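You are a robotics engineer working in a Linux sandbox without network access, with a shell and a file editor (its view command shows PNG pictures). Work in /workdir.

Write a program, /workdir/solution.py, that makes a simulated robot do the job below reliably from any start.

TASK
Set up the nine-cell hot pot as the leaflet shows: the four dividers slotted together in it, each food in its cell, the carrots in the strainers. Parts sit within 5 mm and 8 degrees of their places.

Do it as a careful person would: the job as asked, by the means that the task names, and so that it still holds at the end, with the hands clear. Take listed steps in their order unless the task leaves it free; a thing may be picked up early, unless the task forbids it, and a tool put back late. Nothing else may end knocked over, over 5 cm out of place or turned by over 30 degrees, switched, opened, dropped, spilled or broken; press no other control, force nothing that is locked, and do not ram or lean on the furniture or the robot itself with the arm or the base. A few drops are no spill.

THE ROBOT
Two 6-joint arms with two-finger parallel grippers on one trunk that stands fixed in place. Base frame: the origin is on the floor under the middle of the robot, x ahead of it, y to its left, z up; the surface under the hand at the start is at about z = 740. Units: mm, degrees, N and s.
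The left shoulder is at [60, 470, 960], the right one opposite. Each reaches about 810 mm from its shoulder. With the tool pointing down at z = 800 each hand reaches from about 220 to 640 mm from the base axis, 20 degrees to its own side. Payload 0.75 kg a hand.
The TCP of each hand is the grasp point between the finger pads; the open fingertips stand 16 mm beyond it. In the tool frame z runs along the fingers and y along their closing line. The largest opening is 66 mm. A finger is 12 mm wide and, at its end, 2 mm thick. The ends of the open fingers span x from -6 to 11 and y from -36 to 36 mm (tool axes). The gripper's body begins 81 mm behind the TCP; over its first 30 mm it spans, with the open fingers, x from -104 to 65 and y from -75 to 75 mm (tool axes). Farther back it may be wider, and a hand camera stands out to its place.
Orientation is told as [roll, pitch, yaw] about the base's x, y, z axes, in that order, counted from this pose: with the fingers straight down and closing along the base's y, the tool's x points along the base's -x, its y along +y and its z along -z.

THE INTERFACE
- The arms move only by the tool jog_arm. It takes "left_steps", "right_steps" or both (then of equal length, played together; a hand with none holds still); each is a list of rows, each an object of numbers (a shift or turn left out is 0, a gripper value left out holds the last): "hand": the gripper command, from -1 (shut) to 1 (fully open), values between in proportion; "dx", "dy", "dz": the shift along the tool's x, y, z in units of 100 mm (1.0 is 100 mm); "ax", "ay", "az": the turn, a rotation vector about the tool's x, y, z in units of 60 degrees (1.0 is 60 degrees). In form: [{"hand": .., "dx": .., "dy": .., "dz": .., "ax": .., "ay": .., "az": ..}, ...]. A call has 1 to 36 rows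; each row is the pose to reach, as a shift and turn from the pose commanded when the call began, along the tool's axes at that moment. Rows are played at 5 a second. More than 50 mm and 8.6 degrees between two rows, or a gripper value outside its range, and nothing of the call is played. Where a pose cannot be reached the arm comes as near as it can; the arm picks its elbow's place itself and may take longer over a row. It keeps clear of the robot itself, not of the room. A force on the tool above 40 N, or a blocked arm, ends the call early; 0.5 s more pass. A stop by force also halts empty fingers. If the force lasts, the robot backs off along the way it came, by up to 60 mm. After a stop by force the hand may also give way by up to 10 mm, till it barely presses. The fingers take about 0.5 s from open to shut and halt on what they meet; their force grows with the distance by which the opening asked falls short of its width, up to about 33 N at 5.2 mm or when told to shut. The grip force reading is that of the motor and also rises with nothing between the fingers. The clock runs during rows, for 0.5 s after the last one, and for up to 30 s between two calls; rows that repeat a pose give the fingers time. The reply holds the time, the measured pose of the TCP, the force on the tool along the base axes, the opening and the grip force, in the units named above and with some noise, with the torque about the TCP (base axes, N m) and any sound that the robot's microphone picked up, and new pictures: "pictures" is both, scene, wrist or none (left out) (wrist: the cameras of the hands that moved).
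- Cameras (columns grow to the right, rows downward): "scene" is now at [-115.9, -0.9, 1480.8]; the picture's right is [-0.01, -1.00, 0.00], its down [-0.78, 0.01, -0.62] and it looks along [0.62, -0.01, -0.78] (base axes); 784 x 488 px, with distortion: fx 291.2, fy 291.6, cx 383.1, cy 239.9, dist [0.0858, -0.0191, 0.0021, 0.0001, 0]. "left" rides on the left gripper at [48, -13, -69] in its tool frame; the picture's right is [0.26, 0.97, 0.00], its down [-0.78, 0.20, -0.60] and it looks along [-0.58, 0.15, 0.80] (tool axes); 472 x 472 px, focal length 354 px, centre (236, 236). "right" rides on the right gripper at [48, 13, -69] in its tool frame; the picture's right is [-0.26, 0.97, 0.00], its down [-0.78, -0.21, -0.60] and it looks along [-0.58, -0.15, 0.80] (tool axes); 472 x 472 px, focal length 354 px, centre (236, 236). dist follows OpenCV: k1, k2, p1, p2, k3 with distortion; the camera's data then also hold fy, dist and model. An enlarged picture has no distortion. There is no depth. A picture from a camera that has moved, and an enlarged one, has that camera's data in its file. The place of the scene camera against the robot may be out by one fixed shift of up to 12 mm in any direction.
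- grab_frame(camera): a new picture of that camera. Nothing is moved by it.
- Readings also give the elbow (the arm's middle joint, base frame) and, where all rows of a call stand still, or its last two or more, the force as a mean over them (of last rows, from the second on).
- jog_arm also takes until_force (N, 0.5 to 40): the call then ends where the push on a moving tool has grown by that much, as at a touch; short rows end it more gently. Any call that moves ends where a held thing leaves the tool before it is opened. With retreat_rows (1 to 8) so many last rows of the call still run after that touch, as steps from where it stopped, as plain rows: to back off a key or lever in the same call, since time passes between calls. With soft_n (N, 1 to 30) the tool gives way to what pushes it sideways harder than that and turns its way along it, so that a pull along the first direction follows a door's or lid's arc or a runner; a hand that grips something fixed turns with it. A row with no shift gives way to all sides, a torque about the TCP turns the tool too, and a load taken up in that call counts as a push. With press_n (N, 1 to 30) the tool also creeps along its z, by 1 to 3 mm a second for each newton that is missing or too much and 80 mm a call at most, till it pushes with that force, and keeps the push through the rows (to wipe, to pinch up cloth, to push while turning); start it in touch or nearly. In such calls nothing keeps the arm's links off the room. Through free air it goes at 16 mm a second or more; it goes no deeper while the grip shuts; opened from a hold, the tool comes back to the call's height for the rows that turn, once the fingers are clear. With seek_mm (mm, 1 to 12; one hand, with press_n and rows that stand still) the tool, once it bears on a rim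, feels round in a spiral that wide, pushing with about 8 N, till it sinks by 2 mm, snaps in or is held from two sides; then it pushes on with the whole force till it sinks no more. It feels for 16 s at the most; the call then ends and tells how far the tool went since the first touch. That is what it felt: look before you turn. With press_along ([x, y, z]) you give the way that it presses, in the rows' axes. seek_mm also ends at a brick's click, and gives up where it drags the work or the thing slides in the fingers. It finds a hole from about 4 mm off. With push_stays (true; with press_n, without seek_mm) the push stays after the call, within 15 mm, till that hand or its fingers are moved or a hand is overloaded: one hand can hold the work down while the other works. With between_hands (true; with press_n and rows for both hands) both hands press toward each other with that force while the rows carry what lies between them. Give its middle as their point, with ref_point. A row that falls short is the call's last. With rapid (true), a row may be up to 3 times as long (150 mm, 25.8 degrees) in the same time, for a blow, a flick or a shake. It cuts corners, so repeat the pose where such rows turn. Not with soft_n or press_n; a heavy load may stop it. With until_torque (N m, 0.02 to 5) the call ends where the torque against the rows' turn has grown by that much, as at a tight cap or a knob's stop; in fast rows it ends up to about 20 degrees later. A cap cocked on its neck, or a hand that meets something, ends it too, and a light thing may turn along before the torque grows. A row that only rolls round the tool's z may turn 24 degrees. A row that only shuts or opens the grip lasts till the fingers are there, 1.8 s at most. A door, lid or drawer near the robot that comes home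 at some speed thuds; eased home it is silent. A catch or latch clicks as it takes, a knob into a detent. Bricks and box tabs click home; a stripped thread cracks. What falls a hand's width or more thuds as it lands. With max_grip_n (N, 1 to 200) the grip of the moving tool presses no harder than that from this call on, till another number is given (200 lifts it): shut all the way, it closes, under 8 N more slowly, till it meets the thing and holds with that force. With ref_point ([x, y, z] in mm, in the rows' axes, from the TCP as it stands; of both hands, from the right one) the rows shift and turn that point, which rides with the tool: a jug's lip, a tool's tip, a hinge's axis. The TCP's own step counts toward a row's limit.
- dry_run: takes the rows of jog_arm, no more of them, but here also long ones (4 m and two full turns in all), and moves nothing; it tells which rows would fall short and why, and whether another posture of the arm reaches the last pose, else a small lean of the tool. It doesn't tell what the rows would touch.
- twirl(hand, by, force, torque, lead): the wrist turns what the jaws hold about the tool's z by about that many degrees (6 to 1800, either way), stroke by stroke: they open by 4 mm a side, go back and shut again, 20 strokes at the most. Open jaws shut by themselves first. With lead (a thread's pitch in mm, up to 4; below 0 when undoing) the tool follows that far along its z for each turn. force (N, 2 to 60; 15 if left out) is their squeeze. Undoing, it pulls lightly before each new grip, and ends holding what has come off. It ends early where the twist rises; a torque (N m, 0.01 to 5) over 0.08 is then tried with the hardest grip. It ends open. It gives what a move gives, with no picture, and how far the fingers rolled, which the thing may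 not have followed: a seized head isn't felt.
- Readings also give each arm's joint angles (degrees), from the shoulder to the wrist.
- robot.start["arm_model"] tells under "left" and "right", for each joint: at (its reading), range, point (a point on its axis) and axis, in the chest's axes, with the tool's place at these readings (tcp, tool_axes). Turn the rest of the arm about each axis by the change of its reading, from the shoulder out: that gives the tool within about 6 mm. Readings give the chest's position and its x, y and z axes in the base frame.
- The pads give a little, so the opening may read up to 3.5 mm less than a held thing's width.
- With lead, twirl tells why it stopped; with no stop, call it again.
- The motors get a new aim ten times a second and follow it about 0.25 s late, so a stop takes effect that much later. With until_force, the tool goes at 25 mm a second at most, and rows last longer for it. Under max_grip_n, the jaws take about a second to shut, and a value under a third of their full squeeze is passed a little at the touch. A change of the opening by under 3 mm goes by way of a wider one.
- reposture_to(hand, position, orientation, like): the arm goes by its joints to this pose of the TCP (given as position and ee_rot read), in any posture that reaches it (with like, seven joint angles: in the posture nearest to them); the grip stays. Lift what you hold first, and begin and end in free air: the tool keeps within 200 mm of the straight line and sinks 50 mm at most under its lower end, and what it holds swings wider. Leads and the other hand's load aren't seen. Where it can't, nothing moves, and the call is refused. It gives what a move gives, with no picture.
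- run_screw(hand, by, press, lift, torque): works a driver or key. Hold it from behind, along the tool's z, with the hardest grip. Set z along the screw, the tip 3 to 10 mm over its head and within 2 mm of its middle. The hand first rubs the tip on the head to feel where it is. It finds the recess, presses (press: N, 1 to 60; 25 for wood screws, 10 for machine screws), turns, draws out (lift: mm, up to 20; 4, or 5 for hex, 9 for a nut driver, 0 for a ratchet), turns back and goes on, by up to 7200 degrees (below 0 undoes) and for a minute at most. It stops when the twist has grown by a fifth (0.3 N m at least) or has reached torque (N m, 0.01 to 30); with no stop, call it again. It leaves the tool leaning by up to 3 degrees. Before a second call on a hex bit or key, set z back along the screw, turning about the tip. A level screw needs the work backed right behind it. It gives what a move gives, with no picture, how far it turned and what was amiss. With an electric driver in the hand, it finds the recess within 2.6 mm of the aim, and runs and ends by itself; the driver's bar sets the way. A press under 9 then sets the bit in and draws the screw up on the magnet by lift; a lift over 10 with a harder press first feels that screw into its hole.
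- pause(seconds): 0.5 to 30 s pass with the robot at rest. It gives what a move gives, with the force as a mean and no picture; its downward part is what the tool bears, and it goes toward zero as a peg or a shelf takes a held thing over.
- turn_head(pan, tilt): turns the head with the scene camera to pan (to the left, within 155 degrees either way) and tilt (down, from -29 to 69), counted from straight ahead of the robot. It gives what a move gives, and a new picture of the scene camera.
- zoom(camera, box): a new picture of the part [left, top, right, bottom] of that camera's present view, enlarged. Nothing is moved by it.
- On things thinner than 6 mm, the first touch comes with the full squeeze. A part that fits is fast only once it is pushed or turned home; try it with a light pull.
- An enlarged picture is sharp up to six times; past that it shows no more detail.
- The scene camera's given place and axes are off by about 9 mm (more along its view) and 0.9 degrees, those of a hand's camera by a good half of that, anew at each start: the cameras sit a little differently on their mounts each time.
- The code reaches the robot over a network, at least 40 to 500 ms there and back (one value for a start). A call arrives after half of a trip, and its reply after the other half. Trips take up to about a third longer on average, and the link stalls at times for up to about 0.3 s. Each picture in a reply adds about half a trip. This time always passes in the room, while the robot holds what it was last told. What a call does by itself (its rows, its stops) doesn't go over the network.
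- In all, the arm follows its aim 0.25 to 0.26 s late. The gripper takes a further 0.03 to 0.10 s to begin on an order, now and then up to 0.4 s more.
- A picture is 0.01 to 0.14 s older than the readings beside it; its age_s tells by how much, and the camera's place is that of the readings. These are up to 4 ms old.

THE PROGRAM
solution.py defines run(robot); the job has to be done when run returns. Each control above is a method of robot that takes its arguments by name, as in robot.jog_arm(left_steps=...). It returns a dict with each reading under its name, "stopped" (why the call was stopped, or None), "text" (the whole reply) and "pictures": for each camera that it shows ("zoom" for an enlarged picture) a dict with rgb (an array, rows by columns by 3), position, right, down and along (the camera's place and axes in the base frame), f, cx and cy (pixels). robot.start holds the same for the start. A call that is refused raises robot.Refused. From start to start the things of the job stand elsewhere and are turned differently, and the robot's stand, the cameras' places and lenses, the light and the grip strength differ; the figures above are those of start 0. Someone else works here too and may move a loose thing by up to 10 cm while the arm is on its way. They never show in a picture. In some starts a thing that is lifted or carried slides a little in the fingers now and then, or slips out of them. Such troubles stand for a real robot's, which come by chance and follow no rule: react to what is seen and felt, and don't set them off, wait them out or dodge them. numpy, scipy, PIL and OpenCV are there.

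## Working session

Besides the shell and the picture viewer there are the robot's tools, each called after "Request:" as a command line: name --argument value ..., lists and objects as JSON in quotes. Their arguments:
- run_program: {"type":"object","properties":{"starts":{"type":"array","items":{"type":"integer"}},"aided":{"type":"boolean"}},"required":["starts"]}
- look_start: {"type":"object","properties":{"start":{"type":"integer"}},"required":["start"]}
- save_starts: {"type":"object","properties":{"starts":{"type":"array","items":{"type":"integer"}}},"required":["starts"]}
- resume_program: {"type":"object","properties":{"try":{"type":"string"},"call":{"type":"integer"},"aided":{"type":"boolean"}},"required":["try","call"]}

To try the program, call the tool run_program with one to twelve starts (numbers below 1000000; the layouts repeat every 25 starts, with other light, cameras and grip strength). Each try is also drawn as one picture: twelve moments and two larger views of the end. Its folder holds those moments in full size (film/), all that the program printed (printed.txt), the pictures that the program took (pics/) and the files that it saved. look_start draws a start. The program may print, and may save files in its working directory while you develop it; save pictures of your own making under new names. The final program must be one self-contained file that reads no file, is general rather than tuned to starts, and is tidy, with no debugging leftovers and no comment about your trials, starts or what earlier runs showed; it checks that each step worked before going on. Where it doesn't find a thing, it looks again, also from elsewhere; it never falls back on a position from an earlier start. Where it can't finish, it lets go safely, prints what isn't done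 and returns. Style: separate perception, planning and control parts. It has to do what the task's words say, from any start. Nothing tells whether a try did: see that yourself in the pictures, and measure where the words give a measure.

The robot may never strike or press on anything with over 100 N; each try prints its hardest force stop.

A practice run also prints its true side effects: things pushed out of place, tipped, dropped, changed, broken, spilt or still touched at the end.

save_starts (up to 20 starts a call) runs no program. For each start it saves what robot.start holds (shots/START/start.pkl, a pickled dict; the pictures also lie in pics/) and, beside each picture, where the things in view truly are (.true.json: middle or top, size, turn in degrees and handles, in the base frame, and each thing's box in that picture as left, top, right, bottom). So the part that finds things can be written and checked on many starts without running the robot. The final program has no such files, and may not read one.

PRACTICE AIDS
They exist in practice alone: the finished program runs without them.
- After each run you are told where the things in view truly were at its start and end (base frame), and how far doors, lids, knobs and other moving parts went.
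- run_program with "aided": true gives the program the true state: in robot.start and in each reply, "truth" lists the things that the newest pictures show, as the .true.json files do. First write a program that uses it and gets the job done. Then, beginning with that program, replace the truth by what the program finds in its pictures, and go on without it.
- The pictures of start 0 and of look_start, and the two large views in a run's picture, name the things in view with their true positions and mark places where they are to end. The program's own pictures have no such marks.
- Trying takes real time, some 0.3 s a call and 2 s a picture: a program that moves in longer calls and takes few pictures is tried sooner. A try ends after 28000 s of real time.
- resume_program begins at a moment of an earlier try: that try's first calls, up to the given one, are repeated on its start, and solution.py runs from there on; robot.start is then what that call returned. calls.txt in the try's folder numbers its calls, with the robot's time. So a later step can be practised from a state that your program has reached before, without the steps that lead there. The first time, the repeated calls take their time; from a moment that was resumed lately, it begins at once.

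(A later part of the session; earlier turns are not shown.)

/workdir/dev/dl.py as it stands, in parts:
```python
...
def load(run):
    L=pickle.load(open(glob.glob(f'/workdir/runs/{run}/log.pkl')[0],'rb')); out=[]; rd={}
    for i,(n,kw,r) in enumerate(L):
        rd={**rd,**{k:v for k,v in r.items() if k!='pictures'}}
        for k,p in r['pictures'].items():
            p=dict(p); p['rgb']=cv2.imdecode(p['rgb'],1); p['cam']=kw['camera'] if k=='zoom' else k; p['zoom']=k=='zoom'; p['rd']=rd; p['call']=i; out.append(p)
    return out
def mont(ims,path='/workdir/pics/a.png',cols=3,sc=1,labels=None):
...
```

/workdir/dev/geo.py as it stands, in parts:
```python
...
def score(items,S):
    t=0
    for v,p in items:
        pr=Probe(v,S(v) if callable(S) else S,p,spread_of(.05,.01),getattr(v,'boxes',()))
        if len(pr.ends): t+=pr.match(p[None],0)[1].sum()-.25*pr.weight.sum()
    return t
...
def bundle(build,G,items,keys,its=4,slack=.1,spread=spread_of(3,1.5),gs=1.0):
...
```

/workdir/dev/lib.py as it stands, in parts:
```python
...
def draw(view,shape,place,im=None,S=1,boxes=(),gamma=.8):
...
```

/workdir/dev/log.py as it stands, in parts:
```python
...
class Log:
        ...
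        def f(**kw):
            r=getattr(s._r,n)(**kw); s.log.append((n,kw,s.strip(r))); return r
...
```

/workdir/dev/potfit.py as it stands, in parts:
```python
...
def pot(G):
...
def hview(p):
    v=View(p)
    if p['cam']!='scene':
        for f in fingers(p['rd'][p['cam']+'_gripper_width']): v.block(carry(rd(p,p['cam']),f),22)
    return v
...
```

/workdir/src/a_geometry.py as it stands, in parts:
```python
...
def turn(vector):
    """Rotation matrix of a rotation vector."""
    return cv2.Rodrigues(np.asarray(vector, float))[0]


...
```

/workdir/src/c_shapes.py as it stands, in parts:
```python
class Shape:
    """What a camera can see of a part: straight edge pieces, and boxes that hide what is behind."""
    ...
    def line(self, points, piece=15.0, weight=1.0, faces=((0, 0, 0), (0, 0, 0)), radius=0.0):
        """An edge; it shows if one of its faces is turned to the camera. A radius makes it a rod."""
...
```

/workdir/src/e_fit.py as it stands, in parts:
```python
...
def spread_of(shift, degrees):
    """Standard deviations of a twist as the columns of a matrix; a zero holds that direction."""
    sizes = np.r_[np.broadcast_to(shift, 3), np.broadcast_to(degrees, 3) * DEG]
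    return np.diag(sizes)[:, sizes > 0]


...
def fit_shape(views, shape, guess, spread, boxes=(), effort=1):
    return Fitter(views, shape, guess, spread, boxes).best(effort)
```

```bash
cd /workdir && cat dev/log.py dev/dl.py dev/lib.py dev/geo.py dev/potfit.py dev/potgeo.py dev/mont.py
```

```text
import pickle, time
np.set_printoptions(precision=2, suppress=True, linewidth=170)
class Log:
    def __init__(s,robot):
        s._r=robot; s.start=robot.start; s.Refused=robot.Refused; s.log=[('start',{},s.strip(robot.start))]
    def strip(s,r):
        r=dict(r); r['pictures']={k:{a:(b if a!='rgb' else cv2.imencode('.png',b)[1]) for a,b in v.items()} for k,v in r.get('pictures',{}).items()}; return r
    def __getattr__(s,n):
        def f(**kw):
            r=getattr(s._r,n)(**kw); s.log.append((n,kw,s.strip(r))); return r
        return f
    def save(s): pickle.dump(s.log,open('log.pkl','wb'))
import pickle,sys,glob,os,numpy as np,cv2
np.set_printoptions(precision=2,suppress=True,linewidth=190)
def load(run):
    L=pickle.load(open(glob.glob(f'/workdir/runs/{run}/log.pkl')[0],'rb')); out=[]; rd={}
    for i,(n,kw,r) in enumerate(L):
        rd={**rd,**{k:v for k,v in r.items() if k!='pictures'}}
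        for k,p in r['pictures'].items():
            p=dict(p); p['rgb']=cv2.imdecode(p['rgb'],1); p['cam']=kw['camera'] if k=='zoom' else k; p['zoom']=k=='zoom'; p['rd']=rd; p['call']=i; out.append(p)
    return out
def mont(ims,path='/workdir/pics/a.png',cols=3,sc=1,labels=None):
    ims=[cv2.resize(i,None,fx=sc,fy=sc,interpolation=cv2.INTER_AREA if sc<1 else cv2.INTER_CUBIC) for i in ims]
    w=max(i.shape[1] for i in ims); h=max(i.shape[0] for i in ims); W=np.zeros((h*((len(ims)+cols-1)//cols),w*cols,3),np.uint8)
    for k,i in enumerate(ims):
        i=np.ascontiguousarray(i)
        if labels is not None: cv2.putText(i,str(labels[k]),(3,13),0,.45,(255,255,0),1)
        W[h*(k//cols):h*(k//cols)+i.shape[0],w*(k%cols):w*(k%cols)+i.shape[1]]=i
    cv2.imwrite(path,W[...,::-1])
import glob,sys,time
sys.path.insert(0,'/workdir/dev')
for _f in sorted(glob.glob('/workdir/src/*.py')): exec(compile(open(_f).read(),_f,'exec'))
from dl import *
def rd(p,s): r=p['rd']; return pose(r[s+'_position'],Rotation.from_euler('xyz',r[s+'_ee_rot'],degrees=True).as_matrix()@TOOL_DOWN)
def draw(view,shape,place,im=None,S=1,boxes=(),gamma=.8):
    if im is None:
        im=(255*(view.rgb/255)**gamma).astype('u1'); im[(view.blocked>0)]//=2
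        im=cv2.resize(im,None,fx=S,fy=S,interpolation=cv2.INTER_CUBIC)
    pr=Probe(view,shape,place,spread_of(.01,.01),boxes)
    if len(pr.ends)==0: return im
    m,s,t=pr.match(place[None],0)
    for e,k in zip(view.project(carry(place,pr.ends)),s[0]/pr.weight):
        a=((e[0]*.8+e[1]*.2+.5)*S-.5)*16; b=((e[0]*.2+e[1]*.8+.5)*S-.5)*16
        cv2.line(im,tuple(a.astype(int)),tuple(b.astype(int)),(255,255,0) if k>.3 else (255,0,0),1,cv2.LINE_AA,4)
    return im
def tw(t): return np.r_[t[:3],t[3:]/DEG]
def P6(p): return np.r_[p[:3,3],Rotation.from_matrix(p[:3,:3]).as_euler('xyz',degrees=True)]
from lib import *
def score(items,S):
    t=0
    for v,p in items:
        pr=Probe(v,S(v) if callable(S) else S,p,spread_of(.05,.01),getattr(v,'boxes',()))
        if len(pr.ends): t+=pr.match(p[None],0)[1].sum()-.25*pr.weight.sum()
    return t
def scan(build,G,items,keys,r=5,st=.5):
    for k in keys:
        vs=G[k]+np.arange(-r,r+.01,st); sc=np.array([score(items,build({**G,k:x})) for x in vs])
        print(k,'%.1f->%.1f'%(G[k],vs[sc.argmax()]),' '.join('%d'%x for x in sc-sc.min())); G[k]=float(vs[sc.argmax()])
def bundle(build,G,items,keys,its=4,slack=.1,spread=spread_of(3,1.5),gs=1.0):
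    for it in range(its):
        S=build(G); SS=[build({**G,k:G[k]+1e-4}) for k in keys]; H=np.eye(len(keys))/gs**2; b=np.zeros(len(keys)); keep=[]; tot=am=0
        for n,(v,p) in enumerate(items):
            f=lambda S:S(v) if callable(S) else S
            pr=Probe(v,f(S),p,spread*.1,getattr(v,'boxes',()))
            if not len(pr.ends): continue
            eye=carry(inverse(p),v.eye); E=f(S).seen_from(eye)[0]
            idx=np.abs(pr.ends.reshape(-1,1,6)-E.reshape(1,-1,6)).sum(2).argmin(1)
            m,s,t=pr.match(p[None],slack); w=s[0]/t**2; m=m[0]; o=pr.offsets(p[None])[0]; Jg=[]; tot+=pr.match(p[None],0)[1].sum(); am+=pr.weight.sum()
            for S2 in SS:
                E2=f(S2).seen_from(eye)[0]; pr.ends=E2[idx] if len(E2)==len(E) else E[idx]; Jg.append((pr.offsets(p[None])[0]-o)/1e-4)
            Jg=np.array(Jg).T; Jp=pr.slope*10; A=np.linalg.inv((Jp.T*w)@Jp+np.eye(Jp.shape[1])); B=(Jp.T*w)@Jg; c=Jp.T@(w*m)
            H+=(Jg.T*w)@Jg-B.T@A@B; b+=Jg.T@(w*m)-B.T@A@c; keep.append((n,A,B,c))
        d=np.linalg.solve(H,b)
        for k,x in zip(keys,d): G[k]+=float(x)
        for n,A,B,c in keep: items[n][1]=nudged(items[n][1],spread@(A@(c-B@d)))
    sd=np.sqrt(np.diag(np.linalg.inv(H)))
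    print('q %.3f'%(tot/am),','.join('%s=%.2f'%(k,G[k]) for k in G),'| weak:',[k for k,s in zip(keys,sd) if s>.3])
from lib import *
G=dict(ho=117.3,hi=112.9,zo=64.00,zi=64.32,co=12.89,ci=9.89,hb=114.00,zb=0.27,hz=44,hx=36,hy=142,hr=3.5,hc=10.00,gx=37.5,gg=1.87,go=5.81,gy=104.7,gt=55.37,gf=48.00,gw=4.4,gv=5.7,zf=4)
def pot(G):
    g=type('g',(),G); s=Shape()
    s.line(rounded_square(g.ho,g.co,g.zo)); s.line(rounded_square(g.hi,g.ci,g.zi))
    for k in range(4):
        R=turn(Z*k*np.pi/2)
        s.line(np.array([(g.hb,-100,g.zb),(g.hb,100,g.zb)])@R.T,25,.5,(R@X,R@X))
        s.box(R@(113.5,-108,3),R@(114.5,108,63))
    for sy in(-1,1):
        s.line([(-g.hx+g.hc,sy*g.hy,g.hz),(g.hx-g.hc,sy*g.hy,g.hz)],radius=g.hr)
        for sx in(-1,1):
            s.line([(sx*g.hx,sy*118,g.hz),(sx*g.hx,sy*(g.hy-g.hc),g.hz)],radius=g.hr)
            for r in(-1,1):
                x=sx*g.gx
                s.line([(x+r*g.gg,sy*g.gy,g.zf+2),(x+r*g.gg,sy*g.gy,g.gf)],weight=.6)
                s.line([(x+r*g.go,sy*g.gy,g.zf+2),(x+r*g.go,sy*g.gy,g.gf)],weight=.6)
                s.line([(x+r*g.gw,sy*g.gy,g.gt),(x+r*g.gw,sy*112,g.gt)],weight=.6)
                s.line([(x+r*g.gv,sy*g.gy,g.gt),(x+r*g.gv,sy*112,g.gt)],weight=.6)
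                s.line([(x+r*g.go,sy*g.gy,g.zf),(x+r*g.go,sy*109,g.zf)],weight=.6,faces=(r*X,r*X))
                s.line([(x+r*g.go,sy*g.gy,g.zf),(x+r*g.gg,sy*g.gy,g.zf)],weight=.6,faces=(-sy*Y,-sy*Y))
                s.box((x+r*g.gg,sy*g.gy,3),(x+r*g.go,sy*113,g.gf))
    return s
def fingers(o):
    return [np.array([(2.5+sx*(5+.3*h),sy*(o/2+y),16-h) for h in(0,20,40,55) for sx in(-1,1) for y in(.5+.05*h,2+.45*h)]) for sy in(-1,1)]
def hview(p):
    v=View(p)
    if p['cam']!='scene':
        for f in fingers(p['rd'][p['cam']+'_gripper_width']): v.block(carry(rd(p,p['cam']),f),22)
    return v
if __name__=='__main__':
    S=pot(G); out=[]
    for run,(x,y,a) in (('011_start0',(350,33,-1)),('011_start5',(320,66,-17)),('011_start16',(345,36,5))):
        P=load(run); ims=[]; I=[12]+list(range(13,23))+list(range(26,37))
        for i in I:
            v=hview(P[i]); t=time.time(); g=flat_pose(x,y,740,a*DEG)
            c=rd(P[i],P[i]['cam']) if i>12 else g
            f=fit_shape([v],Shape.joined([(S,inverse(c)@g)]),c,spread_of(7,4) if i>12 else spread_of(12,1),effort=4)
            pp=f.pose@inverse(c)@g
            print(run,i,'%.2f %.0f'%(f.quality,f.support),tw(twist_between(f.pose,c)),'%.1f'%(time.time()-t))
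            ims.append(draw(v,S,pp)[:472,-600:-128] if i==12 else draw(v,S,pp)); out.append((run,i,pp,f.quality))
        mont(ims,f'/workdir/pics/{run}.png',6,.6,I)
    pickle.dump(out,open('/workdir/dev/potfits.pkl','wb'))
from potfit import *; from geo import *
F=pickle.load(open('potfits.pkl','rb')); PP={r:load(r) for r in {f[0] for f in F}}
items=[[hview(PP[r][i]),p] for r,i,p,q in F if i in(12,17,19,20,21,26,28,30,32,33,36)]
for x,p in zip(items,pickle.load(open('potG.pkl','rb'))[1]): x[1]=p
scan(pot,G,items,['hz','hx','hy','hz'],4)
keys=[k for k in G if k not in('gx','zo','hc','gf','hb')]
for it in range(2):
    bundle(pot,G,items,keys,5)
    S=pot(G)
    for x in items: x[1]=fit_shape([x[0]],S,x[1],spread_of(3,1.5),effort=2).pose
    if it==9: scan(pot,G,items,['hi','hz','hx','hy','gx','gy','gt','gg','go','gw','zb','zf'],4)
bundle(pot,G,items,keys,5,0)
pickle.dump((G,[p for v,p in items]),open('potG.pkl','wb'))
#([draw(v,S,p,S=2)[:944,-1250:][:,:944] for v,p in [items[i] for i in(0,21)]],cols=2)
import sys
from PIL import Image, ImageDraw
out=sys.argv[1]; cols=int(sys.argv[2]); sc=float(sys.argv[3]); fs=sys.argv[4:]
import os
if os.path.exists(out): os.remove(out)
ims=[Image.open(f).convert('RGB') for f in fs]
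ims=[i.resize((int(i.width*sc),int(i.height*sc)),Image.LANCZOS) for i in ims]
w=max(i.width for i in ims); h=max(i.height for i in ims)
W=Image.new('RGB',(w*cols,h*((len(ims)+cols-1)//cols)))
for k,i in enumerate(ims):
    ImageDraw.Draw(i).text((3,3),'/'.join(fs[k].split('/')[-3::2]),fill=(255,255,0))
    W.paste(i,(w*(k%cols),h*(k//cols)))
W.save(out)
```

```bash
cd /workdir && sed -n '/^class Log/,$p' solution.py; cat runs/011_start0/printed.txt | head -80; ls runs/011_start0 runs/011_start0/film
```

```text
class Log:
    def __init__(s,robot):
        s._r=robot; s.start=robot.start; s.Refused=robot.Refused; s.log=[('start',{},s.strip(robot.start))]
    def strip(s,r):
        r=dict(r); r['pictures']={k:{a:(b if a!='rgb' else cv2.imencode('.png',b)[1]) for a,b in v.items()} for k,v in r.get('pictures',{}).items()}; return r
    def __getattr__(s,n):
        def f(**kw):
            r=getattr(s._r,n)(**kw); s.log.append((n,kw,s.strip(r))); return r
        return f
    def save(s): pickle.dump(s.log,open('log.pkl','wb'))
def run(robot):
    robot=Log(robot)
    try: work(robot)
    finally: robot.save()
def work(robot):
    link=Link(robot); L=Drive(link,'left'); R=Drive(link,'right'); L.anchor(); R.anchor()
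    def go(A,*ps,speed=25,pic=False,**kw):
        for p in ps:
            if not A.chain.reaches(p): print('unreach',p[:3,3],A.chain.joints(p)/DEG); return
        A.move(ps,speed,**kw); e=A.reading[:3,3]-ps[-1][:3,3]; n=len(robot.log)
        if kw.get('free',True): A.settle(ps[-1])
        
        if pic: link.call('grab_frame',camera=A.side)
    T=lambda x,y,z,yaw,a=(0,0):tool_pose((x,y,z),yaw*DEG,(np.tan(a[0]*DEG),np.tan(a[1]*DEG),-1))
    go(L,T(300,480,1000,-30)); go(R,T(300,-480,1000,30))
    r=link.call('turn_head',pan=0,tilt=50); c=r['pictures']['scene']; tr=r['truth']
    def z(P,w=130,h=81):
        d=np.array(P)-c['position']; u=c['cx']+c['f']*(d@c['right'])/(d@c['along']); v=c['cy']+c['f']*(d@c['down'])/(d@c['along'])
        link.call('zoom',camera='scene',box=[int(u-w/2),int(v-h/2),int(u+w/2),int(v+h/2)])
    px,py,_=tr[0]['centre']; dv=np.mean([t['centre'] for t in tr[1:5]],0); dyaw=tr[1]['yaw']
    z([560,30,772],290,180); z([px,py,772]); z(dv); z([560,-260,772],160,100); z([800,115,850],160,110)
    x=px-117; a=(0,0) if x<440 else (6,-6)
    go(L,T(x-20,py+20,870,-90,a),pic=True)
    go(L,T(x,py,840,-90,a),opening=45,pic=True); go(L,T(x,py,797,-90,a),speed=8,pic=True)
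    L.set_fingers([0]*4)
    go(L,T(220,py,797,-90,a),speed=8,free=False)
    go(L,L.reading,speed=8,free=False)
    L.set_fingers([40]*4)
    go(L,at_height(L.reading,880),T(300,480,1000,-30),opening=66)
    z([345,py,772],140,95)
    for p in (T(345,90,900,-90),T(345,30,850,-90),T(250,20,900,0),T(290,20,850,0),T(270,110,960,-45),T(345,190,900,-90,(0,15)),T(400,100,900,-135),T(345,120,960,-90,(0,25)),T(300,-30,880,60),T(310,10,850,-45,(10,-10))):
        go(L,p,pic=True)
    u=np.array([np.cos(dyaw*DEG),np.sin(dyaw*DEG),0])
    go(L,T(*(dv-80*u+Z*170),dyaw,(-10,0)),pic=True)
    go(L,T(*(dv+Z*70),dyaw),pic=True)
    go(L,T(dv[0],dv[1]+130,880,dyaw-105,(0,15)),pic=True)
    go(L,T(300,480,1000,-30))
    for p in (T(345,-70,900,90),T(330,0,850,90),T(250,20,900,0),T(290,20,850,0),T(270,-70,960,45),T(345,-160,900,90,(0,-15)),T(400,-70,900,135),T(345,-100,960,90,(0,-25)),T(290,70,880,-30,(5,12)),T(370,70,850,45,(10,17))):
        go(R,p,pic=True)
    go(R,T(305,-40,860,90,(0,-10)),pic=True); link.call('zoom',camera='right',box=[156,216,316,376])
    fx,fy,_=tr[-1]['centre']
    go(R,T(fx-60,fy,930,0),pic=True); go(R,T(fx,fy,830,0),pic=True); go(R,T(fx-72,fy,820,45),pic=True); go(R,T(fx,fy-72,820,90),pic=True)
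    sx,sy,_=tr[6]['centre']
    go(R,T(min(sx-90,600),sy,900,0),pic=True); go(R,T(min(sx-100,590),sy,850,0,(-10,0)),pic=True)
    go(R,T(300,-170,900,90)); go(R,T(300,-170,900,105,(0,35)))
    for yaw in (0,90,45):
        go(L,T(300,160,920,yaw),opening=40)
        cc=link.call('grab_frame',camera='right')['pictures']['right']
        d=np.array([300,160,955])-cc['position']; u=236+354*(d@cc['right'])/(d@cc['along']); v=236+354*(d@cc['down'])/(d@cc['along'])
        link.call('zoom',camera='right',box=[int(u-80),int(v-80),int(u+80),int(v+80)])
    for A in (L,R):
        for o in (66,50,36,20,8,0):
            if o==66: go(A,T(260,300 if A is L else -250,920,0),T(260,300 if A is L else -250,850,-60 if A is L else 60,(0,15 if A is L else -15)))
            A.set_fingers([o]*4); link.call('grab_frame',camera=A.side)
    print(); print(L.friction.weights.T/DEG); print(R.friction.weights.T/DEG)

[[ 0.01 -0.06  0.02  0.02 -0.03  0.  ]
 [ 0.   -0.14 -0.12 -0.05 -0.11 -0.01]
 [ 0.24  0.21  0.23  0.16  0.05  0.35]
 [ 0.    0.06  0.05  0.    0.    0.  ]]
[[ 0.   -0.1  -0.    0.02  0.04 -0.01]
 [ 0.   -0.13 -0.17 -0.27  0.28  0.02]
 [ 0.33  0.35  0.33  0.16  0.11  0.35]
 [ 0.    0.05  0.07  0.03 -0.02  0.  ]]
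runs/011_start0:
calls.txt
film
film.png
log.pkl
pics
printed.txt
solution.py

runs/011_start0/film:
00_0s.png
01_21s.png
02_40s.png
03_66s.png
04_87s.png
05_114s.png
06_141s.png
07_184s.png
08_222s.png
09_277s.png
10_324s.png
11_389s.png
```

View /workdir/start0/pics/000_scene.png

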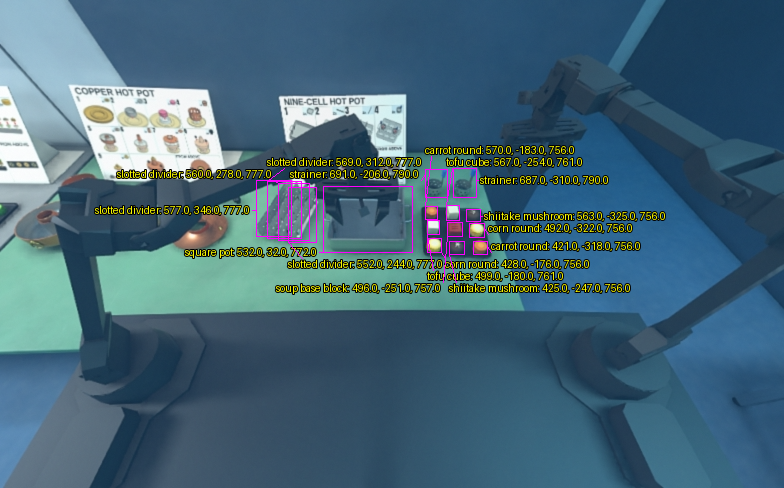

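```bash
cd /workdir/dev && python -c "
from dl import *
P=load('011_start0')
mont([P[i]['rgb'] for i in (6,7,8,12)],'/workdir/pics/a.png',2,1,(6,7,8,12))
I=[23,24,25,38,39,40,41,42,43]
mont([P[i]['rgb'] for i in I],'/workdir/pics/b.png',3,1,I)
print([(i,P[i]['rgb'].shape,round(P[i]['f'])) for i in (4,5,6,7,8,12,37,45)])
for t in P[3]['rd']['truth']: print(t)
"
```

```text
[(4, (488, 784, 3), 797), (5, (488, 784, 3), 1759), (6, (488, 784, 3), 1761), (7, (488, 784, 3), 1427), (8, (488, 784, 3), 1316), (12, (488, 784, 3), 1511), (37, (472, 472, 3), 1043), (45, (472, 472, 3), 1043)]
{'name': 'square pot', 'centre': [532.0, 32.0, 772.0], 'size': [291.0, 234.0, 64.0], 'yaw': -91.0, 'tilt': 0, 'foot_top_z': [740.0, 804.0]}
{'name': 'slotted divider', 'centre': [577.0, 346.0, 777.0], 'size': [225.0, 2.0, 54.0], 'yaw': -13.0, 'tilt': 0, 'foot_top_z': [750.0, 804.0]}
{'name': 'slotted divider', 'centre': [560.0, 278.0, 777.0], 'size': [225.0, 2.0, 54.0], 'yaw': -13.0, 'tilt': 0, 'foot_top_z': [750.0, 804.0]}
{'name': 'slotted divider', 'centre': [569.0, 312.0, 777.0], 'size': [225.0, 2.0, 54.0], 'yaw': -13.0, 'tilt': 180, 'foot_top_z': [750.0, 804.0]}
{'name': 'slotted divider', 'centre': [552.0, 244.0, 777.0], 'size': [225.0, 2.0, 54.0], 'yaw': -13.0, 'tilt': 180, 'foot_top_z': [750.0, 804.0]}
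{'name': 'strainer', 'centre': [691.0, -206.0, 790.0], 'size': [64.0, 59.0, 100.0], 'yaw': -84.0, 'tilt': 0, 'foot_top_z': [740.0, 840.0]}
{'name': 'strainer', 'centre': [687.0, -310.0, 790.0], 'size': [64.0, 59.0, 100.0], 'yaw': -66.0, 'tilt': 0, 'foot_top_z': [740.0, 840.0]}
{'name': 'corn round', 'centre': [428.0, -176.0, 756.0], 'size': [43.0, 43.0, 25.0], 'yaw': -101.0, 'tilt': 0, 'foot_top_z': [744.0, 769.0]}
{'name': 'corn round', 'centre': [492.0, -322.0, 756.0], 'size': [43.0, 43.0, 25.0], 'yaw': -91.0, 'tilt': 0, 'foot_top_z': [744.0, 769.0]}
{'name': 'tofu cube', 'centre': [499.0, -180.0, 761.0], 'size': [34.0, 34.0, 34.0], 'yaw': -95.0, 'tilt': 0, 'foot_top_z': [744.0, 778.0]}
{'name': 'tofu cube', 'centre': [567.0, -254.0, 761.0], 'size': [34.0, 34.0, 34.0], 'yaw': -87.0, 'tilt': 0, 'foot_top_z': [744.0, 778.0]}
{'name': 'shiitake mushroom', 'centre': [425.0, -247.0, 756.0], 'size': [45.0, 45.0, 24.0], 'yaw': -99.0, 'tilt': 0, 'foot_top_z': [744.0, 768.0]}
{'name': 'shiitake mushroom', 'centre': [563.0, -325.0, 756.0], 'size': [45.0, 45.0, 24.0], 'yaw': -85.0, 'tilt': 0, 'foot_top_z': [744.0, 768.0]}
{'name': 'carrot round', 'centre': [421.0, -318.0, 756.0], 'size': [39.0, 39.0, 24.0], 'yaw': -97.0, 'tilt': 0, 'foot_top_z': [744.0, 768.0]}
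{'name': 'carrot round', 'centre': [570.0, -183.0, 756.0], 'size': [39.0, 39.0, 24.0], 'yaw': -89.0, 'tilt': 0, 'foot_top_z': [744.0, 768.0]}
{'name': 'soup base block', 'centre': [496.0, -251.0, 757.0], 'size': [40.0, 40.0, 26.0], 'yaw': -93.0, 'tilt': 0, 'foot_top_z': [744.0, 770.0]}
```

View /workdir/pics/a.png

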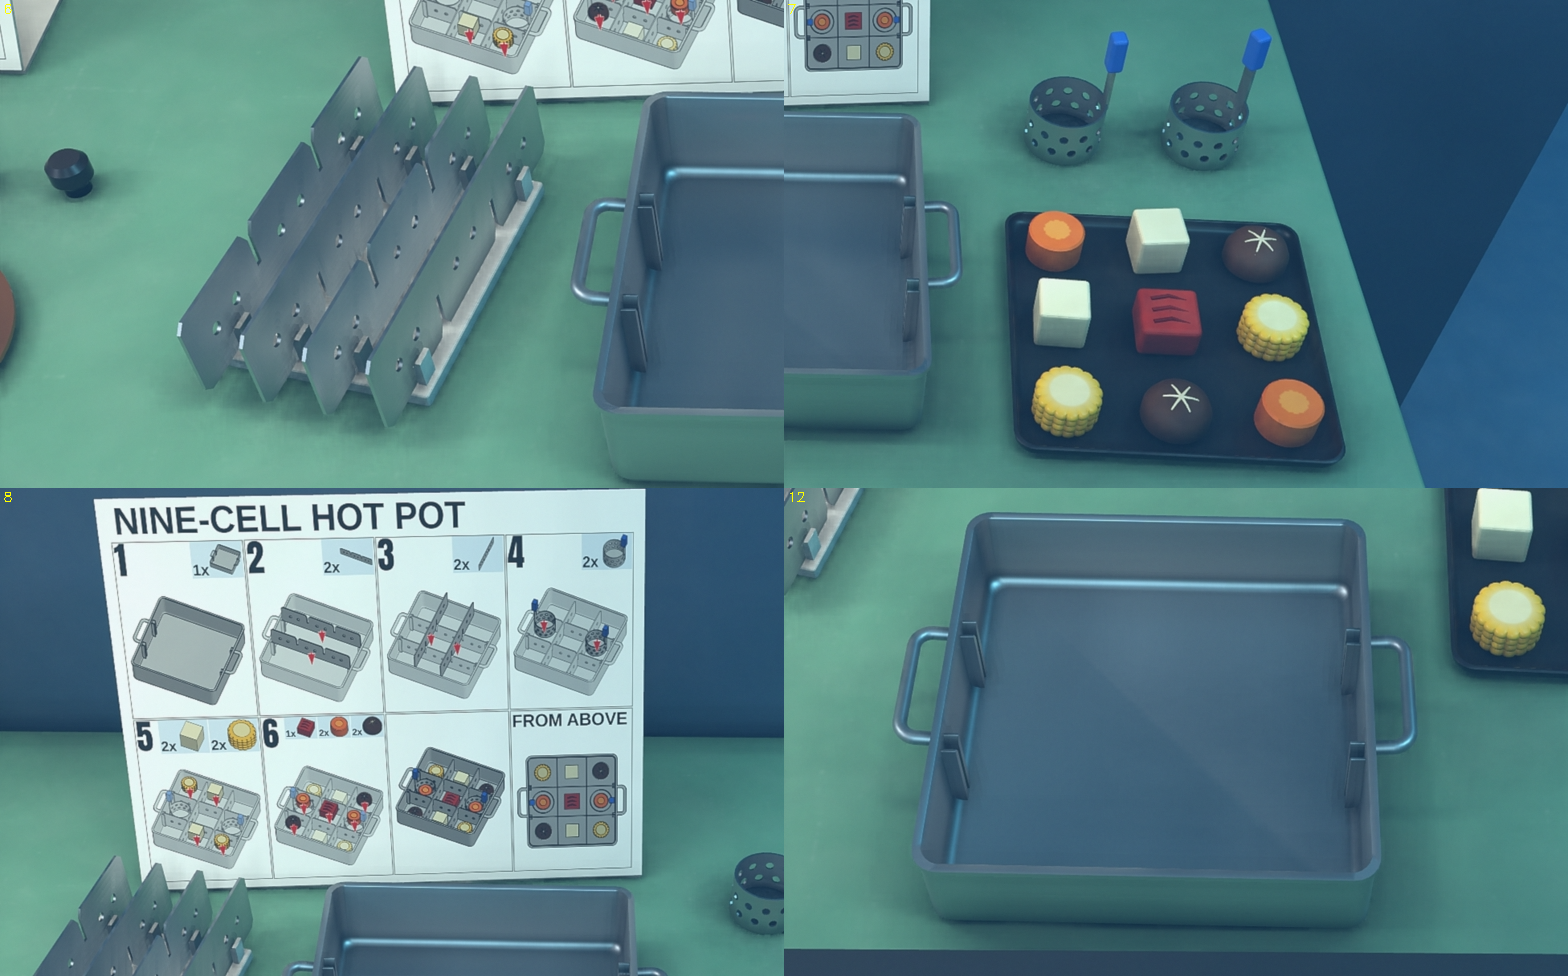

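View /workdir/pics/b.png

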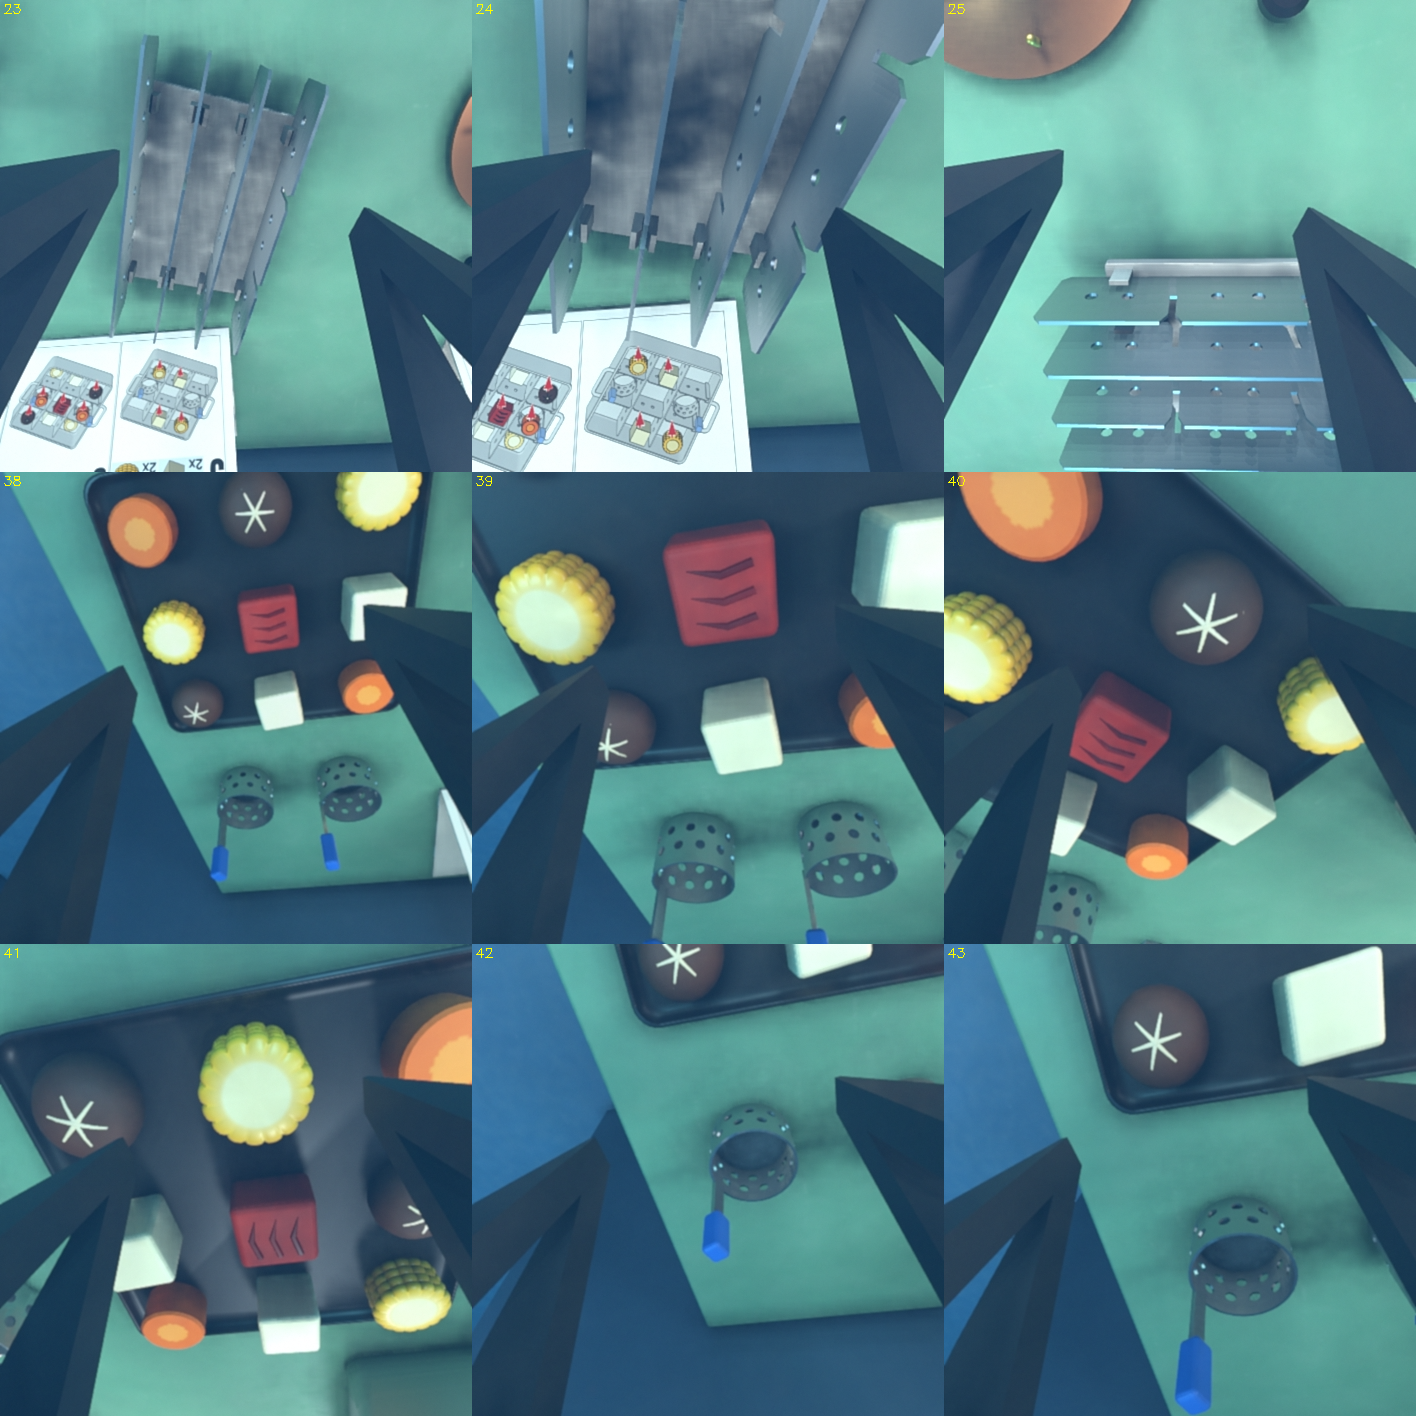

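```bash
cd /workdir/dev && python -c "
from potfit import *; from geo import *
G0,ps=pickle.load(open('potG.pkl','rb')); print(G0)
F=pickle.load(open('potfits.pkl','rb')); 
P=load('011_start0')
S=pot(G0); ims=[]
for r,i,p,q in F:
    if r=='011_start0' and i in (12,20,33):
        v=hview(P[i]); f=fit_shape([v],S,p,spread_of(3,1.5),effort=2); print(i,f.quality)
        ims.append(draw(v,S,f.pose,S=2))
mont([ims[0][:,180:1320]],'/workdir/pics/a.png',1)
mont(ims[1:],'/workdir/pics/b.png',2,.85)
"
```

```text
{'ho': 117.46413228371567, 'hi': 112.97799500543859, 'zo': 64.0, 'zi': 64.37708417926517, 'co': 12.860326170475346, 'ci': 9.908845058695912, 'hb': 114.0, 'zb': -1.4191067414642637, 'hz': 50.01636338075935, 'hx': 37.68233336561949, 'hy': 138.19974643421457, 'hr': 3.6735781239739502, 'hc': 10.0, 'gx': 37.5, 'gg': 1.8763473952603262, 'go': 5.833875710430388, 'gy': 104.74321135537153, 'gt': 55.16047060949355, 'gf': 48.0, 'gw': 4.255388123394487, 'gv': 5.599499121136093, 'zf': 4.862341354517929}
12 0.6815833407954877
20 0.7601988913061547
33 0.6326871919077555
```

View /workdir/pics/a.png

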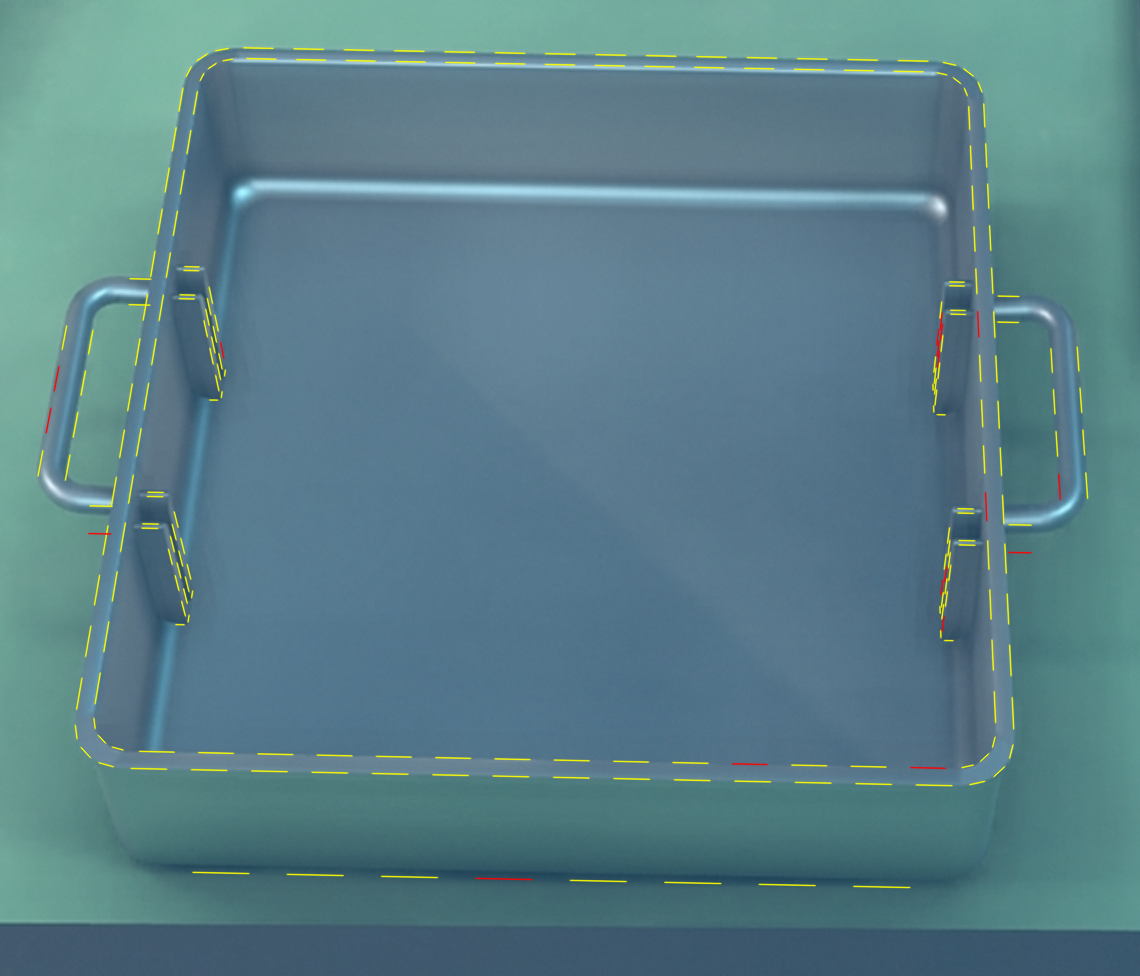

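View /workdir/pics/b.png

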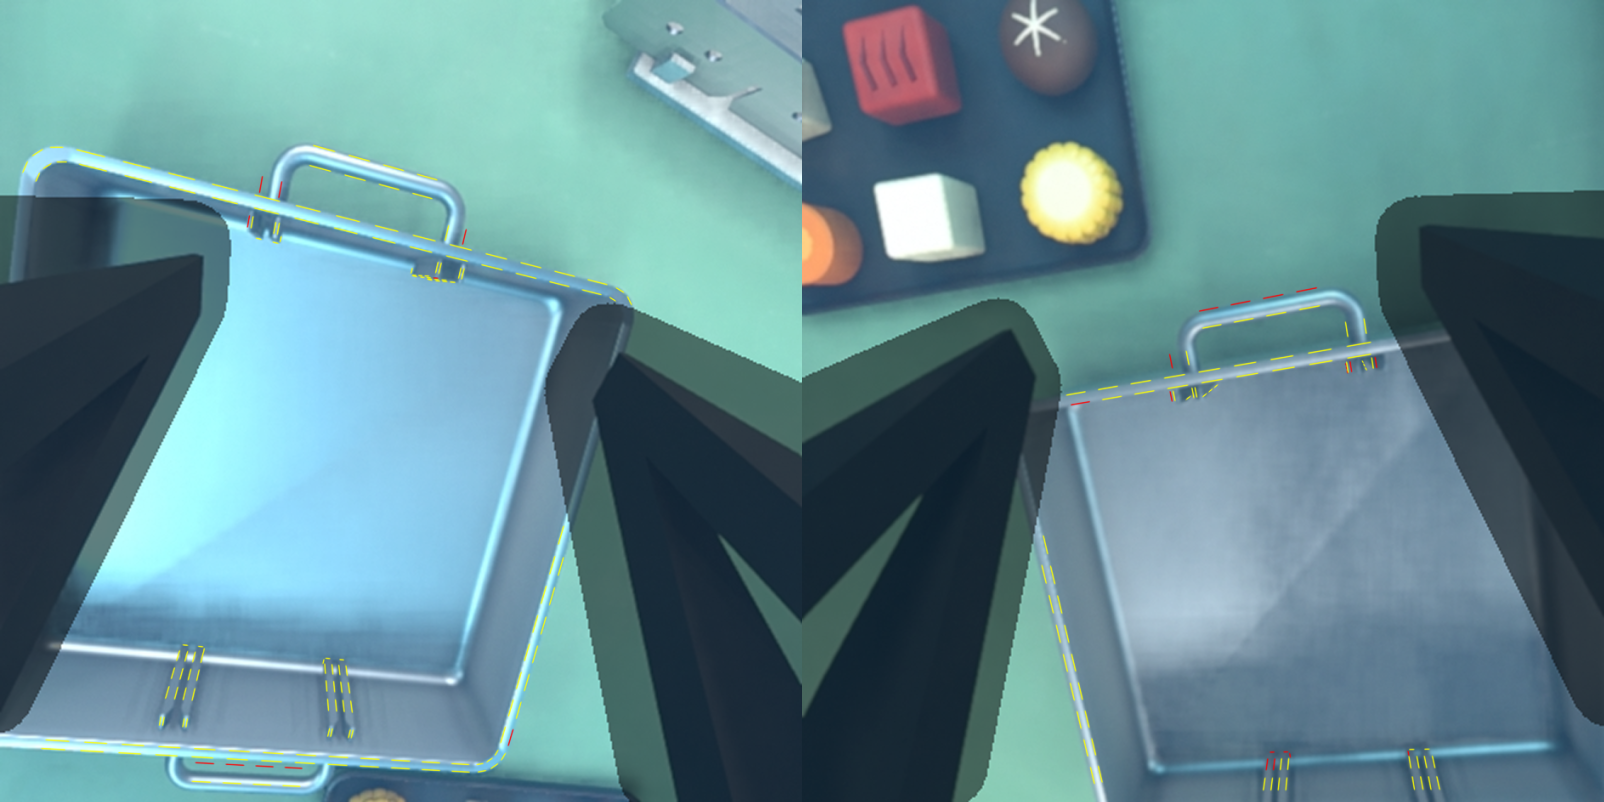

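```bash
cd /workdir/dev && cat > t1.py <<'E'
from potfit import *; from geo import *
G,ps=pickle.load(open('potG.pkl','rb'))
F=pickle.load(open('potfits.pkl','rb')); PP={r:load(r) for r in {f[0] for f in F}}
items=[[hview(PP[r][i]),p] for r,i,p,q in F if i in(12,17,19,20,21,26,28,30,32,33,36)]
for x,p in zip(items,ps): x[1]=p
def hd(hz,hx,hy,hr):
    s=Shape()
    for k in range(4):
        R=turn(Z*k*np.pi/2); s.box(R@(113.5,-108,3),R@(116.5,108,63))
    for sy in(-1,1):
        s.line([(-hx+10,sy*hy,hz),(hx-10,sy*hy,hz)],radius=hr)
        for sx in(-1,1): s.line([(sx*hx,sy*119,hz),(sx*hx,sy*(hy-10),hz)],radius=hr)
    return s
out=[]
for hz in range(44,62,2):
  for hy in range(135,145,1):
    out.append((score(items,hd(hz,35,hy,3.6)),hz,hy))
print(sorted(out)[::-1][:6])
_,hz,hy=max(out)
print([(hx,round(score(items,hd(hz,hx,hy,3.6)))) for hx in range(30,41)])
E
python t1.py
```

```text
[(np.float64(85.081649539934), 56, 137), (np.float64(76.43640548922122), 54, 138), (np.float64(71.30535226874053), 54, 137), (np.float64(58.46917700022459), 56, 138), (np.float64(58.07430627383292), 50, 138), (np.float64(54.36227039941347), 60, 136)]
[(30, 72), (31, 74), (32, 66), (33, 80), (34, 89), (35, 85), (36, 76), (37, 90), (38, 98), (39, 97), (40, 88)]
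```

```bash
cd /workdir/dev && cat > t1.py <<'E'
from potfit import *; from geo import *
G,ps=pickle.load(open('potG.pkl','rb'))
F=pickle.load(open('potfits.pkl','rb')); PP={r:load(r) for r in {f[0] for f in F}}
items=[[hview(PP[r][i]),p] for r,i,p,q in F if i in(12,17,19,20,21,26,28,30,32,33,36)]
for x,p in zip(items,ps): x[1]=p
G.update(hz=55.5,hy=137,hx=34.5,hr=3.6,zb=0)
keys=[k for k in G if k not in('gx','zo','hc','gf','hb')]
for it in range(2):
    S=pot(G)
    for x in items: x[1]=fit_shape([x[0]],S,x[1],spread_of(3,1.5),effort=2).pose
    bundle(pot,G,items,keys,5)
bundle(pot,G,items,keys,5,0)
pickle.dump((G,[p for v,p in items]),open('potG2.pkl','wb'))
S=pot(G)
mont([draw(v,S,p,S=2)[:,-1400:][:944,:944] for v,p in [items[i] for i in(0,3)]],cols=2,sc=.85)
E
python t1.py
```

```text
q 0.716 ho=117.47,hi=112.98,zo=64.00,zi=64.35,co=12.85,ci=9.91,hb=114.00,zb=-0.85,hz=55.31,hx=34.46,hy=137.35,hr=3.73,hc=10.00,gx=37.50,gg=1.88,go=5.83,gy=104.78,gt=55.27,gf=48.00,gw=4.24,gv=5.62,zf=4.96 | weak: ['zb']
q 0.716 ho=117.49,hi=112.97,zo=64.00,zi=64.36,co=12.86,ci=9.85,hb=114.00,zb=-1.01,hz=55.31,hx=34.49,hy=137.37,hr=3.74,hc=10.00,gx=37.50,gg=1.88,go=5.84,gy=104.78,gt=55.31,gf=48.00,gw=4.24,gv=5.63,zf=5.05 | weak: ['zb']
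q 0.716 ho=117.49,hi=112.97,zo=64.00,zi=64.36,co=12.90,ci=9.85,hb=114.00,zb=-0.97,hz=55.31,hx=34.48,hy=137.38,hr=3.76,hc=10.00,gx=37.50,gg=1.88,go=5.84,gy=104.78,gt=55.30,gf=48.00,gw=4.24,gv=5.63,zf=5.07 | weak: ['zb']
```

View /workdir/pics/a.png

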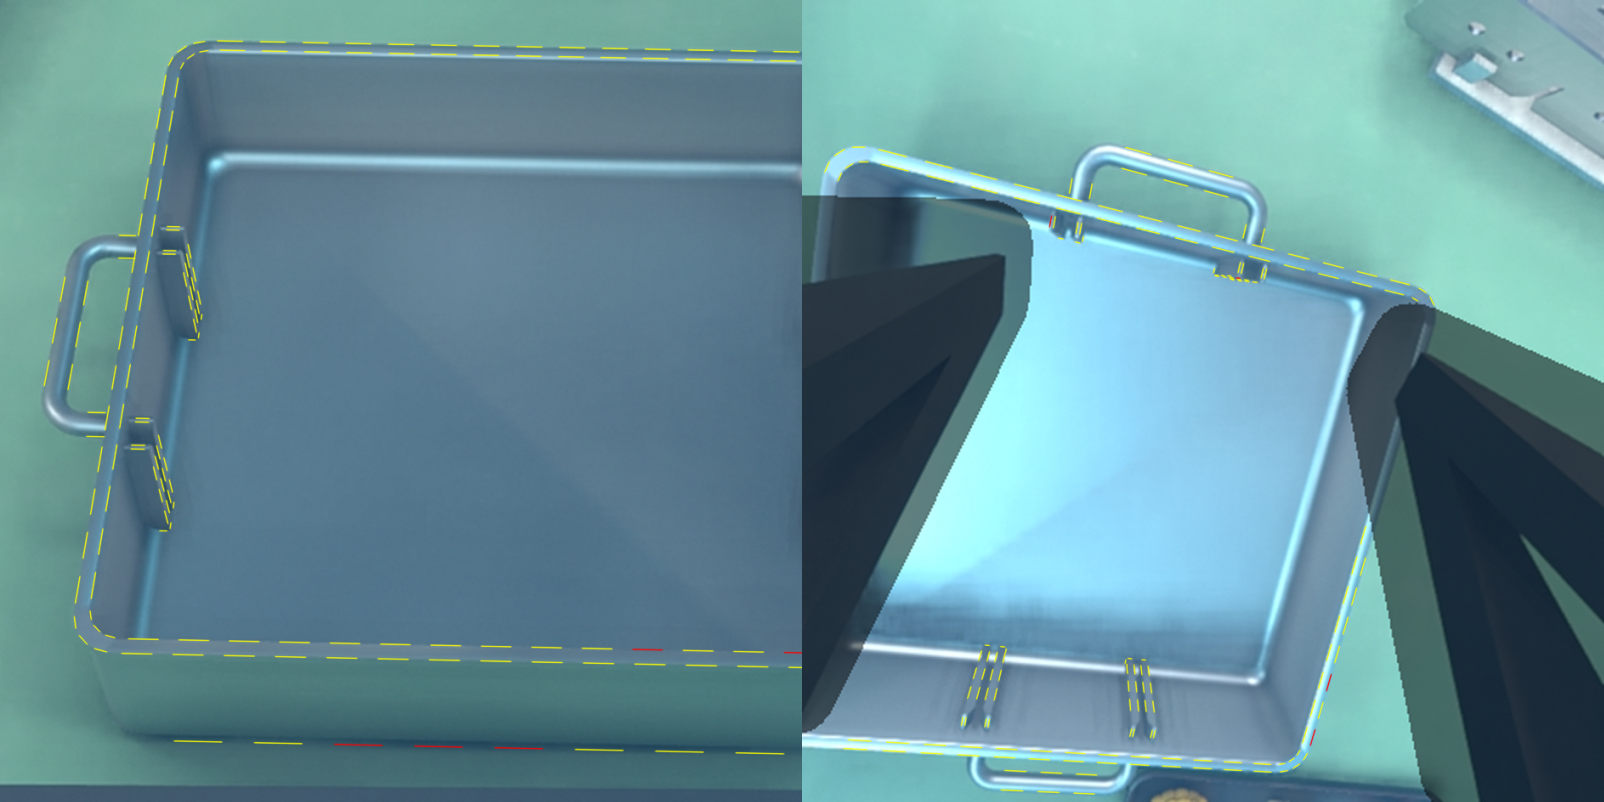

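```bash
cd /workdir/dev && python -c "
from dl import *
P=load('011_start5')
I=[50,52,53,55,56,58]
def g(i):
    im=(255*(P[i]['rgb']/255)**.5).astype('u1')
    for k in range(0,472,50):
        im[k,::4]=255; im[::4,k]=255
    return im
mont([g(i) for i in I],'/workdir/pics/a.png',3,1.1,[(i,P[i]['rd'][P[i]['cam']+'_gripper_width']) for i in I])
"
```

```text
(no output)
```

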